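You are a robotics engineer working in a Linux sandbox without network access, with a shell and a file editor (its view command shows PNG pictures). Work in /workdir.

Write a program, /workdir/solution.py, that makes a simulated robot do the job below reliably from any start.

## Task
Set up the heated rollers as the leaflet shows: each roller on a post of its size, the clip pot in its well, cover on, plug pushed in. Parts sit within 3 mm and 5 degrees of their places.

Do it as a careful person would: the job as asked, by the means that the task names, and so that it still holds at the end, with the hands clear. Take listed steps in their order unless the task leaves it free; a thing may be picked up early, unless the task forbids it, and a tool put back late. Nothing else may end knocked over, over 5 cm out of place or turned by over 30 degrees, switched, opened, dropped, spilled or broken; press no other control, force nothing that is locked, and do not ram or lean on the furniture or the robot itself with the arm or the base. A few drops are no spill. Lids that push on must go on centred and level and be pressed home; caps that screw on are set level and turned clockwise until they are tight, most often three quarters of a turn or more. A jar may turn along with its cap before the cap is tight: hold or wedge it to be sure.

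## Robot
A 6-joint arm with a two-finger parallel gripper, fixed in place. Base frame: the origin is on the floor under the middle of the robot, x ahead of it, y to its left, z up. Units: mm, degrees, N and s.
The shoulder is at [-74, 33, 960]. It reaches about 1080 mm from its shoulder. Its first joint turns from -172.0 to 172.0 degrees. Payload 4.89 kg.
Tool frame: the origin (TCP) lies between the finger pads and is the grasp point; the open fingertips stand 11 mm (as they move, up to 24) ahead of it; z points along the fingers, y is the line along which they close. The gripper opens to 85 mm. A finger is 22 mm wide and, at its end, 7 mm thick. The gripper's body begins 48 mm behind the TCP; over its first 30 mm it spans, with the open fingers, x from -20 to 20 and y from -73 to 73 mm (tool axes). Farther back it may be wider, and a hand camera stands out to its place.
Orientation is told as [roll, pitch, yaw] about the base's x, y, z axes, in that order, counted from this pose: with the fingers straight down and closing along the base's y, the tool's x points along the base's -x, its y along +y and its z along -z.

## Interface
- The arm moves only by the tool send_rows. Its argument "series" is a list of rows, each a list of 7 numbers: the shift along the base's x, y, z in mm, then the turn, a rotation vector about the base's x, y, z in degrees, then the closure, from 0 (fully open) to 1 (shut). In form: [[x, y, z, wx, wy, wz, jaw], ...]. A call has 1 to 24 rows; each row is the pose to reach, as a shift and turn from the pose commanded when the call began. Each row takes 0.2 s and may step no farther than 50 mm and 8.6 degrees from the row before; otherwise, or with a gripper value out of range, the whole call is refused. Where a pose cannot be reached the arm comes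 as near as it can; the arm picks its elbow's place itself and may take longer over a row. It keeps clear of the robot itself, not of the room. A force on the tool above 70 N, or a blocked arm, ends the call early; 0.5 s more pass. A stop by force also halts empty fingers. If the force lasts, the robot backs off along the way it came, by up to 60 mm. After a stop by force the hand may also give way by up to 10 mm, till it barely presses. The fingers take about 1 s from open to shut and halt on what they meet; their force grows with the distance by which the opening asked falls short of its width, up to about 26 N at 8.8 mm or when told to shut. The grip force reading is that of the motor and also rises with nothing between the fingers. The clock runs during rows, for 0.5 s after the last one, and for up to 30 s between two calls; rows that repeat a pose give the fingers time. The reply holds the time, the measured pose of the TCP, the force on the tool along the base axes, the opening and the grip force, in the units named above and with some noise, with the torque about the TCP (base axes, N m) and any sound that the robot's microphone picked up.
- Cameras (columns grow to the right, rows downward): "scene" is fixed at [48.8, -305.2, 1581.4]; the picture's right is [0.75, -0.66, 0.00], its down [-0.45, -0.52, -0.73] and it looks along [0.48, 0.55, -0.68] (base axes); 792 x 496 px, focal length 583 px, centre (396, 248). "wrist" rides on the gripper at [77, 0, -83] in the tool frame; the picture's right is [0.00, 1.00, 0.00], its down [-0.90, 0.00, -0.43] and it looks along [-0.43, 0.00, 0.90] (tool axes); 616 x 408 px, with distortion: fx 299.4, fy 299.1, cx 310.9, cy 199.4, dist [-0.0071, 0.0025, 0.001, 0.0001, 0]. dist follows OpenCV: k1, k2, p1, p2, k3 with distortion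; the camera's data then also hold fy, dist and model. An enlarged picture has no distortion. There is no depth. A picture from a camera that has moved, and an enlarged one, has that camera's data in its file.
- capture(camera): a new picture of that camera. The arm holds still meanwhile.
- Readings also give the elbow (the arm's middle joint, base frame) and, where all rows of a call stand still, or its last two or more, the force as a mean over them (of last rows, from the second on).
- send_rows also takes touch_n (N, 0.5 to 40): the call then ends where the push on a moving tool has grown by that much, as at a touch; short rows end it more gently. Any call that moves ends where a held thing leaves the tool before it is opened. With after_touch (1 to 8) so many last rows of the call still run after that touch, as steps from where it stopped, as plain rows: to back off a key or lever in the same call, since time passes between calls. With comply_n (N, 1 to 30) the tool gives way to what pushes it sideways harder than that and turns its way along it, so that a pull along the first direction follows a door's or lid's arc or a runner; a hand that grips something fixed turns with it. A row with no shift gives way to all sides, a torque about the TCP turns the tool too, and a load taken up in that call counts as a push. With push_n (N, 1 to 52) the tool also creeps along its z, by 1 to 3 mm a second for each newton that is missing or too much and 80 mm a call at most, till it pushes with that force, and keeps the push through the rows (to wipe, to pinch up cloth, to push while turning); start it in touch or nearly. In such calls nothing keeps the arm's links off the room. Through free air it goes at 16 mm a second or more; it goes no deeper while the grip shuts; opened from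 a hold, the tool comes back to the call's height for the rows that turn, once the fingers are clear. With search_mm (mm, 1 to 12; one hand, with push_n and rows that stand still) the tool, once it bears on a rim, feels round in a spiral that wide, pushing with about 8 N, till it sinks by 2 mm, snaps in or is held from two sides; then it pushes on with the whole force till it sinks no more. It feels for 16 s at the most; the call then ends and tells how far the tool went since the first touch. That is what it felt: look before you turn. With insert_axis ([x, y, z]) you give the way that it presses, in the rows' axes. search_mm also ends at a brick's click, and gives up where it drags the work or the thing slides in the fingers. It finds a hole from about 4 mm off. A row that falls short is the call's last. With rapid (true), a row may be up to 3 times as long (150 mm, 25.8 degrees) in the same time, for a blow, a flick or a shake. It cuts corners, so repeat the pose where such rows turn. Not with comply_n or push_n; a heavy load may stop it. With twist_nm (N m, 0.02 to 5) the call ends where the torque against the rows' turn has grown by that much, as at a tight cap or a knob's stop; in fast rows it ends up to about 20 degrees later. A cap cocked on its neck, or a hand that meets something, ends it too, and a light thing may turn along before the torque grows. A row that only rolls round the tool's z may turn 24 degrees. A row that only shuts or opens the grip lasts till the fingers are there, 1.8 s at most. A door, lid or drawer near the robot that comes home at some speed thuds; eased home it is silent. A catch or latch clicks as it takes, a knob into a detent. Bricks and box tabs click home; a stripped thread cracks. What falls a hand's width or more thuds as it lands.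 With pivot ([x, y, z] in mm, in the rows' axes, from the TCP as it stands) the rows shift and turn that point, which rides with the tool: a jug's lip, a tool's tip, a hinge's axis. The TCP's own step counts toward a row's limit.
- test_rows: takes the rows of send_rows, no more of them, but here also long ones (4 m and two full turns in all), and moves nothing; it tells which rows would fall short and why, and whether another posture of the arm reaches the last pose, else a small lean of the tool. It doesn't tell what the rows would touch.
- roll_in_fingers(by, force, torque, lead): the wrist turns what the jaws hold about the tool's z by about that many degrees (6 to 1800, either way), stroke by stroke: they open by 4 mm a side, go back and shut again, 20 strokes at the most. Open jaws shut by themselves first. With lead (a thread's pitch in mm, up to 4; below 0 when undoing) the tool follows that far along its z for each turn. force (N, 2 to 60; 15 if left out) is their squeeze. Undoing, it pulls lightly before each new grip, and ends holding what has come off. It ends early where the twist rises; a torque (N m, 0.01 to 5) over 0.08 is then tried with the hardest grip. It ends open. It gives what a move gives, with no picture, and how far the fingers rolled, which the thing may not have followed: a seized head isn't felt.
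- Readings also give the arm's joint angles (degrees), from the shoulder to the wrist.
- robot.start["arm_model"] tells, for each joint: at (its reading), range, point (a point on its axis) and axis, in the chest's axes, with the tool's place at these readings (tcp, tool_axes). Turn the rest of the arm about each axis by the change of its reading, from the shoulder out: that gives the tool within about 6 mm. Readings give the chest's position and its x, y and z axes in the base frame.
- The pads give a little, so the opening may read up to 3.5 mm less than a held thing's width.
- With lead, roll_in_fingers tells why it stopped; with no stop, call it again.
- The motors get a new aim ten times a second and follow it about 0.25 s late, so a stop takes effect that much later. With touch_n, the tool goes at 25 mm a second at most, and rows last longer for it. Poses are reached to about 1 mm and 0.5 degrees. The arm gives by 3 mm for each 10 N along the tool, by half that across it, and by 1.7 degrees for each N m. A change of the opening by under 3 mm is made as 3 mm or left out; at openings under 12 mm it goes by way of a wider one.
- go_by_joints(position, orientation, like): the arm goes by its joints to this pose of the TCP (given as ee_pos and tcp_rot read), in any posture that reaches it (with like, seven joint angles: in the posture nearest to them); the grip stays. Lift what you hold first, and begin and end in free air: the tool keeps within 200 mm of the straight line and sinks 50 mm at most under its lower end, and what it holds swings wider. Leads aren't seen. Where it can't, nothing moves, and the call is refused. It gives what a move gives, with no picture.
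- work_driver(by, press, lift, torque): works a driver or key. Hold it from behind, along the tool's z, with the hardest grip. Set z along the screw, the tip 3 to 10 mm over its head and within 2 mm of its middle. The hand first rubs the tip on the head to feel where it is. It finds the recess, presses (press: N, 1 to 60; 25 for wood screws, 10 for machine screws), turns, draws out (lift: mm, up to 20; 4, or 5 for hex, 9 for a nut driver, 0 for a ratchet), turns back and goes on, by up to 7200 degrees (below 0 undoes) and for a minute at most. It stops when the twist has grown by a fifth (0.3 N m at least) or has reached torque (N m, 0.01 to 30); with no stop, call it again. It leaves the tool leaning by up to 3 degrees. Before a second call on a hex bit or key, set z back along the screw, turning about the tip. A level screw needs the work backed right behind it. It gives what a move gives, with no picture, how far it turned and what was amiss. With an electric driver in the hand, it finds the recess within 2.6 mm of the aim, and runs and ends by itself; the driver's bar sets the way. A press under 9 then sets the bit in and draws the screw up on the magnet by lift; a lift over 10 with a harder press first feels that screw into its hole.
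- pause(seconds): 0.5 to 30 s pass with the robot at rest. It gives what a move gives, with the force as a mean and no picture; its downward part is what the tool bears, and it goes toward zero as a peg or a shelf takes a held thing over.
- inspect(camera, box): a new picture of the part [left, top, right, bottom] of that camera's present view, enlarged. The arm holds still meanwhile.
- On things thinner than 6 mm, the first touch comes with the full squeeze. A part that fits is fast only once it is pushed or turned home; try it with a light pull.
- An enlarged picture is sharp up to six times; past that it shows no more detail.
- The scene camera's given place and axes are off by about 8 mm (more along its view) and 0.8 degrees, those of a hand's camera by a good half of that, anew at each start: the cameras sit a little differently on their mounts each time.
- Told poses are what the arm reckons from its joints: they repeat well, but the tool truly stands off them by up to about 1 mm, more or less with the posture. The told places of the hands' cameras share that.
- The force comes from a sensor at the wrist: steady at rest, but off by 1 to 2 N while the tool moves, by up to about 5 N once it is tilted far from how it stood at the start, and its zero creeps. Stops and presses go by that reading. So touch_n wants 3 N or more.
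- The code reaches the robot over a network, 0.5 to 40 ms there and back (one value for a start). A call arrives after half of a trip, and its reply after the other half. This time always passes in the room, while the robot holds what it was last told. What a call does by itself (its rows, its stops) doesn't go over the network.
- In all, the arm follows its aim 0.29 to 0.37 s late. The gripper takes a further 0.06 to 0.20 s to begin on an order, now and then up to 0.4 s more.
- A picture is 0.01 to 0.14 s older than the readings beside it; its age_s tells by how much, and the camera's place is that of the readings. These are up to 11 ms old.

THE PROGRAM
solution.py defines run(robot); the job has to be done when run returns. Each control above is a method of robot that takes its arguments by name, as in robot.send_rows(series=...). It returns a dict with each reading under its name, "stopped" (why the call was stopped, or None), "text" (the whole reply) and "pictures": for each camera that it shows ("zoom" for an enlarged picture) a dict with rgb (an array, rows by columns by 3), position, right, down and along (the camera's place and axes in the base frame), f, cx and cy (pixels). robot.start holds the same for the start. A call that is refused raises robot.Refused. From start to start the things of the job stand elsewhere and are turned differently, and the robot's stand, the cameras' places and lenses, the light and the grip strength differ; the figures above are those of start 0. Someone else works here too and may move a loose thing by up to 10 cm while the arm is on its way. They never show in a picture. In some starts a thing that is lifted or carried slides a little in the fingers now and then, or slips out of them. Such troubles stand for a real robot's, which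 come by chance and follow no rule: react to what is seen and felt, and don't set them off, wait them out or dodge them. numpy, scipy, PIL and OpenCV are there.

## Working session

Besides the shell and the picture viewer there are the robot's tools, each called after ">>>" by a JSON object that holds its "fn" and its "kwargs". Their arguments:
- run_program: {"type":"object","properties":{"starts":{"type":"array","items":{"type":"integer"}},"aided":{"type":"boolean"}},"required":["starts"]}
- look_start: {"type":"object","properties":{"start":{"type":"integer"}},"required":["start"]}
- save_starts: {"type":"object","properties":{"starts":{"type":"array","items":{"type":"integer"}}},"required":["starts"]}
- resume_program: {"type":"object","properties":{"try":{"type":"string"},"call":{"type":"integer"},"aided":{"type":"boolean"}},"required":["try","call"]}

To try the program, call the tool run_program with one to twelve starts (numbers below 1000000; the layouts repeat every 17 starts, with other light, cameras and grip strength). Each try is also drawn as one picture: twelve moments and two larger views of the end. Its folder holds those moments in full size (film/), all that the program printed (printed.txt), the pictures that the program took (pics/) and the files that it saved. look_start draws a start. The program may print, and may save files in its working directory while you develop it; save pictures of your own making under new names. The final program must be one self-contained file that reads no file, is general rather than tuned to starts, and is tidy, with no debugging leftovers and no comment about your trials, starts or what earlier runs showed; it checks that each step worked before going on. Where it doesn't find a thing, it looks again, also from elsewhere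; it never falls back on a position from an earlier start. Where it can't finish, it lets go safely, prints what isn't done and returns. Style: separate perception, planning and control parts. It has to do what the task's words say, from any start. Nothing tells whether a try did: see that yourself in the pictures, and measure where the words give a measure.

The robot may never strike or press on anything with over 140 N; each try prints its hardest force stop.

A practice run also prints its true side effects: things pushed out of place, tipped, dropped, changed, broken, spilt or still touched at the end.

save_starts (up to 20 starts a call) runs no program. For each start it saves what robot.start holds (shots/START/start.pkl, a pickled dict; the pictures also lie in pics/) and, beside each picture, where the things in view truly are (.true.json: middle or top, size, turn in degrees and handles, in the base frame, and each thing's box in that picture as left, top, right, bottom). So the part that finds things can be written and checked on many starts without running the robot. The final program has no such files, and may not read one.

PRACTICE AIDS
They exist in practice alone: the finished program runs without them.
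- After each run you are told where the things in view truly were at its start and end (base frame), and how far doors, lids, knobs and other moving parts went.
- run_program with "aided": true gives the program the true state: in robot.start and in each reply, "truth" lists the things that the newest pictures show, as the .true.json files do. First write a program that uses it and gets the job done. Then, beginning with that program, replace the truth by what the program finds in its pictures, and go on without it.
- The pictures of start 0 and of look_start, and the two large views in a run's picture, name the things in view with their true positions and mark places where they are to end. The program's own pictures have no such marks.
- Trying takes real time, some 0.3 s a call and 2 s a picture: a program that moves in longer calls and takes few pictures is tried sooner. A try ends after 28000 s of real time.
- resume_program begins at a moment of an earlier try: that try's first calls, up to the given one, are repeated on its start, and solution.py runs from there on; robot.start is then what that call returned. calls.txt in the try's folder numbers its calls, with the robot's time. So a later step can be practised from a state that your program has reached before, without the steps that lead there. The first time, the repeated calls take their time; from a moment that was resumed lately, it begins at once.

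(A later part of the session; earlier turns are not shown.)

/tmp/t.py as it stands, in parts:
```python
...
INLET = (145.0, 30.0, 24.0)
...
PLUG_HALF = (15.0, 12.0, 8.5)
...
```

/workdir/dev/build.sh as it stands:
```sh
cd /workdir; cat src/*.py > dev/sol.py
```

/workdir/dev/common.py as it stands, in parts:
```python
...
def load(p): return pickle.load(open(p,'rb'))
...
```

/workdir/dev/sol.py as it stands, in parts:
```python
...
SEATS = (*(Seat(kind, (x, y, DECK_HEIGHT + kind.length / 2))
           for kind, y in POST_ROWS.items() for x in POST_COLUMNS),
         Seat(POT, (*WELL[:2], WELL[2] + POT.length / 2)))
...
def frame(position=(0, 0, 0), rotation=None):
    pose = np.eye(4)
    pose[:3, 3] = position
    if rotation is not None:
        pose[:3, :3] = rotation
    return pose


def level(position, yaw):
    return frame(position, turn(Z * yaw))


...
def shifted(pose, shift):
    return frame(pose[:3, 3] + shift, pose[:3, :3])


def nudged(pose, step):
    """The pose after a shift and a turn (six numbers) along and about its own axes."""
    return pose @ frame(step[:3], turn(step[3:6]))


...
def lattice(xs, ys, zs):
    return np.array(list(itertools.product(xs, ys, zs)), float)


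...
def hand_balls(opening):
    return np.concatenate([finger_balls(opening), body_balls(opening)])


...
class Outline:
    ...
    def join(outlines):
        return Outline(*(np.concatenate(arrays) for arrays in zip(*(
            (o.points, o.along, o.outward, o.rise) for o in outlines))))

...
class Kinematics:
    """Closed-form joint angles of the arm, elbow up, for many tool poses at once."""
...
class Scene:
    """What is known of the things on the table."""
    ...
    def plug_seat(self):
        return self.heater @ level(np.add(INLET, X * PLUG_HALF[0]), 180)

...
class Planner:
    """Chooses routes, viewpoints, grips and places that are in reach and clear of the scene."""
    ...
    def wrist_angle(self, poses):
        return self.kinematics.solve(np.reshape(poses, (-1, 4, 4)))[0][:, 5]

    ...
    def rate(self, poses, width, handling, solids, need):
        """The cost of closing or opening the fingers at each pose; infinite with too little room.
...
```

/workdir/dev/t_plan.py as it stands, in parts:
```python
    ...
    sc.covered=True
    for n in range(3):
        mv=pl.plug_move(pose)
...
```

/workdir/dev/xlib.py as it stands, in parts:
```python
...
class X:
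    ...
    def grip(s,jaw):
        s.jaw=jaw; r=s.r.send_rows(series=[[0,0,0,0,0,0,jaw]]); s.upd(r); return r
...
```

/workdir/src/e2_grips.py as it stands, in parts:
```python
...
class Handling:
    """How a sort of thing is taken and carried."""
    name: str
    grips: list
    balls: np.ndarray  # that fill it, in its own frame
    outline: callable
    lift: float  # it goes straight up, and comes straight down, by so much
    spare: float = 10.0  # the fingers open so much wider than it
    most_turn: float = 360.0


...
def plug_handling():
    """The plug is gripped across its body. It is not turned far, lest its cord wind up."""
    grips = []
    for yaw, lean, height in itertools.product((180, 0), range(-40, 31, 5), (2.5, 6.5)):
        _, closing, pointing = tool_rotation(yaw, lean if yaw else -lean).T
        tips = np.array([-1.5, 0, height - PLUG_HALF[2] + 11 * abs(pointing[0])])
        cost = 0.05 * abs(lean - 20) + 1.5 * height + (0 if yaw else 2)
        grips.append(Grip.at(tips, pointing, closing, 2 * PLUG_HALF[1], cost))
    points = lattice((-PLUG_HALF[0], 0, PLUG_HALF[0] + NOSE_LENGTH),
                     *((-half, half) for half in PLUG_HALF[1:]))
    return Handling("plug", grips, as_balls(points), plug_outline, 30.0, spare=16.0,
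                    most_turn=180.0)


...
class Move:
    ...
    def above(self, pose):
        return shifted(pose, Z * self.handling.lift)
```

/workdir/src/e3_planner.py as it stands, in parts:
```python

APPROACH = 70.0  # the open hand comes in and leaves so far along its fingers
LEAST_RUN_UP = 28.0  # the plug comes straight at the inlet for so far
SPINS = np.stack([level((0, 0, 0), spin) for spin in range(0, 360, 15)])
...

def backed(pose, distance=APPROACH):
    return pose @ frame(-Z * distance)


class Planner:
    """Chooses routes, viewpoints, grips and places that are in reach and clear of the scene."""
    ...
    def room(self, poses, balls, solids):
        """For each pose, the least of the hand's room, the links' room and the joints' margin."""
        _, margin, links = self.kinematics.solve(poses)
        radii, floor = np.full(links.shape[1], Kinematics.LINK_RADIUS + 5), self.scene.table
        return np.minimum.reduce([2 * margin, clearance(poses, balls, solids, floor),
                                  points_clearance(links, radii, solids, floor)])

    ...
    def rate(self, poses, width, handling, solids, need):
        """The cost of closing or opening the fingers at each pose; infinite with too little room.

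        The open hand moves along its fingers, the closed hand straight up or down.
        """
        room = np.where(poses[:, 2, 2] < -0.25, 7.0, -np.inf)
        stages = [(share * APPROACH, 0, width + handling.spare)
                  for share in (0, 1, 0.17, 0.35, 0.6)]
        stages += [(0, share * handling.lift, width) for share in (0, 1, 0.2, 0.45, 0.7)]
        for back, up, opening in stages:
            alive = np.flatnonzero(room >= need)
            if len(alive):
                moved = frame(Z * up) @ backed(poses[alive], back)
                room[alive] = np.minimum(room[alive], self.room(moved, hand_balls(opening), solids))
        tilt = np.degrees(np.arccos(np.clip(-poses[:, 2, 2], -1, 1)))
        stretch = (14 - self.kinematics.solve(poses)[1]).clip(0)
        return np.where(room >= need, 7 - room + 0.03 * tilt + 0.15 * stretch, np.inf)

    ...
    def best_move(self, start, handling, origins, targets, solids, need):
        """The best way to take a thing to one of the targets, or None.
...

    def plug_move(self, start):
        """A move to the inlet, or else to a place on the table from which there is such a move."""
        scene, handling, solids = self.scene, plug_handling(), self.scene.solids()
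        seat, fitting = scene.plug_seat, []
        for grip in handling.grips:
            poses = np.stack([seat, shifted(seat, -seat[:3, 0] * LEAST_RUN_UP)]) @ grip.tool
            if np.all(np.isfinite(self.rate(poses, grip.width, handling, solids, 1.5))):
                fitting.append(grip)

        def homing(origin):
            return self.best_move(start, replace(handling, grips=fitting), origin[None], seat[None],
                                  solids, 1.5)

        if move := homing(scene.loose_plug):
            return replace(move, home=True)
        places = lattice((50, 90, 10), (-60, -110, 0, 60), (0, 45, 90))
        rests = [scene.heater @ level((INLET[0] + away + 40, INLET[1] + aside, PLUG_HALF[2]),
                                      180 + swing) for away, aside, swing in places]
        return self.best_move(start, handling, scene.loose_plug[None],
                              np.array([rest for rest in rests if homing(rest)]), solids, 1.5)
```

View /workdir/pics/a.png

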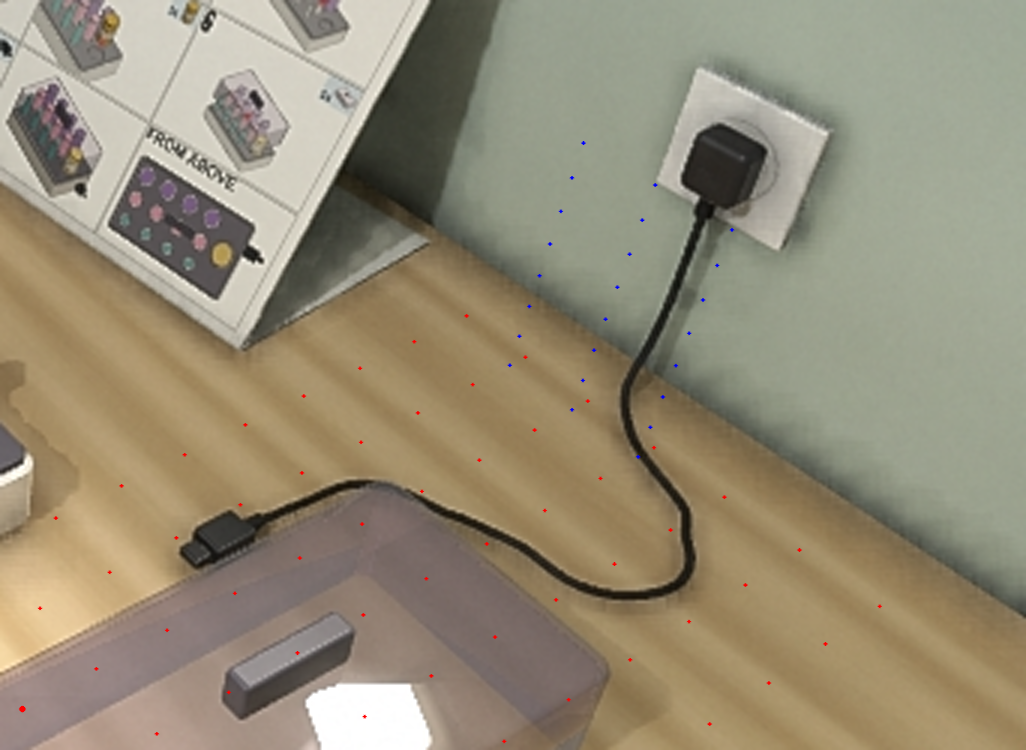

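```bash
cd /workdir && python3 - <<'E'
def sub(path,a,b):
    s=open(path).read(); assert s.count(a)==1,(path,a,s.count(a)); open(path,'w').write(s.replace(a,b))
g='src/e2_grips.py'; p='src/e3_planner.py'
sub(g,'''    for yaw, lean, height in itertools.product((180, 0), range(-40, 31, 5), (2.5, 6.5)):
''','''    for yaw, lean, (back, height) in itertools.product((180, 0), range(-40, 31, 5),
                                                       ((1.5, 2.5), (5.0, 6.0))):
''')
sub(g,'np.array([-1.5, 0, height','np.array([-back, 0, height')
s=open(p).read(); a=s.index('    def plug_move')
s=s[:a]+'''    def plug_move(self, start):
        """A move to the inlet, or else to a place beside it from which fewer moves are left."""
        scene, handling, solids = self.scene, plug_handling(), self.scene.solids()
        run_up = nudged(scene.plug_seat, (-LEAST_RUN_UP, 0, 0, 0, 0, 0))
        handling = replace(handling, grips=[grip for grip in handling.grips if self.room(
            (run_up @ grip.tool)[None], hand_balls(grip.width), solids)[0] > 2])
        rests = [scene.heater @ level((INLET[0] + away, INLET[1] + aside, PLUG_HALF[2]), 180 + swing)
                 for swing, aside, away in lattice((0, 45, 90), (-30, -70, 10), (50, 80))]
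        targets = scene.plug_seat[None]
        for moves_after in range(3):
            move = self.best_move(start, handling, scene.loose_plug[None], targets, solids, 1.5)
            if move:
                return replace(move, home=moves_after == 0)
            targets = np.array([rest for rest in rests
                                if self.best_move(start, handling, rest[None], targets, solids, 2.0)])
            handling = plug_handling()
        return None
'''
s=s.replace('LEAST_RUN_UP = 28.0','LEAST_RUN_UP = 22.0')
open(p,'w').write(s)
E
cd dev; sed -i 's/for n in range(3):/for n in range(4):/; s/do(mv,.plug.);/do(mv,"plug"); log.append(str((inverse(sc.heater)@mv.target)[:2,3].round())+str(round(yaw_of(inverse(sc.heater)@mv.target))));/' t_plan.py; python3 t_plan.py 0 7 12 | sed 's/.* c\[/c[/'
```

```text
c[0,0,0,w45 c0.4 r13] cover[0,0,0,w16 c6.2 r12] plug[20,20,20,w24 c12.2 r21] [160.  30.]180
c[0,0,0,w45 c0.5 r13] cover[50,50,50,w16 c13.2 r12] NOPLUG
c[0,0,0,w45 c0.7 r13] cover[0,0,0,w16 c5.8 r12] plug[10,10,10,w24 c15.4 r21] [160.  30.]180
```

```bash
cd /workdir/dev && cat > t_p2.py <<'E'
from common import *
SC=pickle.load(open('scenes.pkl','rb'))
d,parts,st,cam=SC[7]; sc=Scene(**d); sc.taken=list(SEATS); K=Kinematics(st); pl=Planner(K,cam,sc); hd=plug_handling()
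sc.covered=True; sol=sc.solids()
names=[f"{'A' if y else 'B'}{l}{'h' if b>2 else ''}" for y,l,b in itertools.product((180,0),range(-40,31,5),(1,7))]
def ok(T): 
    P=np.stack([T@g.tool for g in hd.grips]); r=pl.rate(P,24,hd,sol,1.5); j=pl.wrist_angle(P)
    return ' '.join(f"{n}({a:.0f})" for n,x,a in zip(names,r,j) if np.isfinite(x))
print('seat',ok(sc.plug_seat)); print('plug',ok(sc.loose_plug))
for swing,aside,away in lattice((0,20,45,90),(-30,-70),(40,60,80)):
    print(swing,aside,away,ok(sc.heater@level((145+away,30+aside,8.5),180+swing))[:230])
E
python3 t_p2.py
```

```text
seat B5h(-148)
plug A-30(-56) A-30h(-56) B-30(124) B-30h(124)
0.0 -30.0 40.0 
0.0 -30.0 60.0 B0h(-151) B5(-151) B5h(-152)
0.0 -30.0 80.0 B-5(-151) B-5h(-151) B0(-151) B0h(-151)
0.0 -70.0 40.0 B10(-154) B10h(-154)
0.0 -70.0 60.0 B0h(-153) B5(-154) B5h(-154) B10(-155)
0.0 -70.0 80.0 B-5(-153) B-5h(-153) B0(-154) B0h(-154) B5(-154) B5h(-154)
20.0 -30.0 40.0 
20.0 -30.0 60.0 
20.0 -30.0 80.0 
20.0 -70.0 40.0 
20.0 -70.0 60.0 
20.0 -70.0 80.0 
45.0 -30.0 40.0 
45.0 -30.0 60.0 B0(164) B0h(164)
45.0 -30.0 80.0 B-15h(163) B-10(163) B-10h(163) B-5(163) B-5h(163) B0(164) B0h(164)
45.0 -70.0 40.0 
45.0 -70.0 60.0 B0(162) B0h(162) B5(163) B5h(163)
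45.0 -70.0 80.0 A-15(-19) A-15h(-19) A-10(-19) A-10h(-19) A-5(-19) A-5h(-19) A0(-19) A0h(-18) A5(-18) A5h(-18) B-15(161) B-15h(161) B-10(161) B-10h(161) B-5(161) B-5h(161) B0(161) B0h(162) B5(162) B5h(162)
90.0 -30.0 40.0 
90.0 -30.0 60.0 
90.0 -30.0 80.0 A-40(-67) A-40h(-67) A-35(-67) A-35h(-66) A-30(-66) A-30h(-66) A-25(-66) A-25h(-66) A-20(-65) A-20h(-65) A-15(-64) A-15h(-64) A-10(-63) A-10h(-63) A-5(-62) A-5h(-62) A0(-61) A0h(-61) B-40(113) B-40h(113) B-35(113) B-35h(114) B-30(
90.0 -70.0 40.0 
90.0 -70.0 60.0 
90.0 -70.0 80.0 A-40(-70) A-40h(-70) A-35(-70) A-35h(-70) A-30(-69) A-30h(-69) A-25(-69) A-25h(-68) A-20(-68) A-20h(-68) A-15(-67) A-15h(-67) A-10(-66) A-10h(-66) A-5(-65) A-5h(-65) A0(-63) A0h(-63) A5(-62) A5h(-62) A10(-60) B-40(110) B-40h(110) 
```

```bash
cd /workdir && python3 - <<'E'
def sub(path,a,b):
    s=open(path).read(); assert s.count(a)==1,(path,a,s.count(a)); open(path,'w').write(s.replace(a,b))
g='src/e2_grips.py'; p='src/e3_planner.py'
sub(g,'''    spare: float = 10.0  # the fingers open so much wider than it
''','''    approach: float = 70.0  # the open hand comes in and leaves so far along its fingers
    spare: float = 10.0  # the fingers open so much wider than it
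''')
sub(g,'''plug_outline, 30.0, spare=16.0,
                    most_turn=180.0)''','''plug_outline, 24.0, approach=32.0,
                    spare=14.0, most_turn=180.0)''')
sub(g,'''        return shifted(pose, Z * self.handling.lift)
''','''        return shifted(pose, Z * self.handling.lift)

    def behind(self, pose):
        return pose @ frame(-Z * self.handling.approach)
''')
sub(p,'APPROACH = 70.0  # the open hand comes in and leaves so far along its fingers\n','')
sub(p,'''def backed(pose, distance=APPROACH):
    return pose @ frame(-Z * distance)


''','')
sub(p,'share * APPROACH','share * handling.approach')
sub(p,'frame(Z * up) @ backed(poses[alive], back)','frame(Z * up) @ poses[alive] @ frame(-Z * back)')
E
cd dev; sed -i 's/backed(/mv.behind(/g' t_plan.py; sed -i 's/lattice((0,20,45,90),(-30,-70),(40,60,80))/lattice((0,12),(-30,-70),(45,55,65,80,105))/' t_p2.py; python3 t_p2.py
```

```text
seat A10h(30) B5h(-148) B10(-149) B10h(-150)
plug A-30(-56) A-30h(-56) B-30(124) B-30h(124)
0.0 -30.0 45.0 B10(-152)
0.0 -30.0 55.0 B5(-151) B5h(-151)
0.0 -30.0 65.0 B0(-151) B0h(-151) B5(-152) B5h(-152)
0.0 -30.0 80.0 B-5(-151) B-5h(-151) B0(-151) B0h(-151)
0.0 -30.0 105.0 B-15(-151) B-15h(-151) B-10(-151) B-10h(-151) B-5(-151) B-5h(-152)
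0.0 -70.0 45.0 B10(-154) B10h(-154) B15(-155)
0.0 -70.0 55.0 B5(-154) B5h(-154) B10(-155) B10h(-155)
0.0 -70.0 65.0 B0(-153) B0h(-153) B5(-154) B5h(-154) B10(-155) B10h(-155)
0.0 -70.0 80.0 B-5(-153) B-5h(-153) B0(-154) B0h(-154) B5(-154) B5h(-154)
0.0 -70.0 105.0 A0h(26) B-15(-153) B-15h(-153) B-10(-153) B-10h(-153) B-5(-154) B-5h(-154) B0(-154) B0h(-154)
12.0 -30.0 45.0 
12.0 -30.0 55.0 B5(-163) B5h(-163)
12.0 -30.0 65.0 B0(-163) B0h(-163) B5(-163) B5h(-163)
12.0 -30.0 80.0 B-5(-163) B-5h(-163) B0(-163) B0h(-163)
12.0 -30.0 105.0 B-15(-163) B-15h(-163) B-10(-163) B-10h(-163) B-5(-164) B-5h(-164)
12.0 -70.0 45.0 B10(-166) B10h(-166)
12.0 -70.0 55.0 B5(-165) B5h(-165) B10(-166) B10h(-166)
12.0 -70.0 65.0 B0(-165) B0h(-165) B5(-166) B5h(-166) B10(-166)
12.0 -70.0 80.0 B-5(-165) B-5h(-165) B0(-166) B0h(-166) B5(-166) B5h(-166)
12.0 -70.0 105.0 A0h(14) B-15(-166) B-15h(-166) B-10(-166) B-10h(-166) B-5(-166) B-5h(-166) B0(-166) B0h(-166)
```

```bash
cd /workdir && python3 - <<'E'
def sub(path,a,b):
    s=open(path).read(); assert s.count(a)==1,(path,a,s.count(a)); open(path,'w').write(s.replace(a,b))
g='src/e2_grips.py'; p='src/e3_planner.py'
sub(g,'''    for yaw, lean, (back, height) in itertools.product((180, 0), range(-40, 31, 5),
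                                                       ((1.5, 2.5), (5.0, 6.0))):
''','''    for yaw, lean, (back, height) in itertools.product(
            (180, 0), (-40, -30, -20, -10, 0, 5, 7.5, 10, 15, 20), ((1.5, 2.5), (1.5, 7), (5, 6))):
''')
sub(p,'LEAST_RUN_UP = 22.0','LEAST_RUN_UP = 18.0')
sub(p,'lattice((0, 45, 90), (-30, -70, 10), (50, 80))','lattice((0, 45, 90), (-30, -70), (60, 80, 105))')
sub(p,'for moves_after in range(3)','for moves_after in range(4)')
E
cd dev; python3 t_plan.py 0 7 12 | sed 's/.* c\[/c[/'
```

```text
c[0,0,0,w45 c0.4 r13] cover[0,0,0,w16 c6.2 r12] plug[20,20,20,w24 c12.2 r21] [160.  30.]180
c[0,0,0,w45 c0.5 r13] cover[50,50,50,w16 c13.2 r12] plug*[30,30,30,w24 c17.6 r43] [225. -40.]-90 plug[8,8,8,w24 c17.5 r11] [160.  30.]180
c[0,0,0,w45 c0.7 r13] cover[0,0,0,w16 c5.8 r12] plug[15,15,15,w24 c12.3 r21] [160.  30.]180
```

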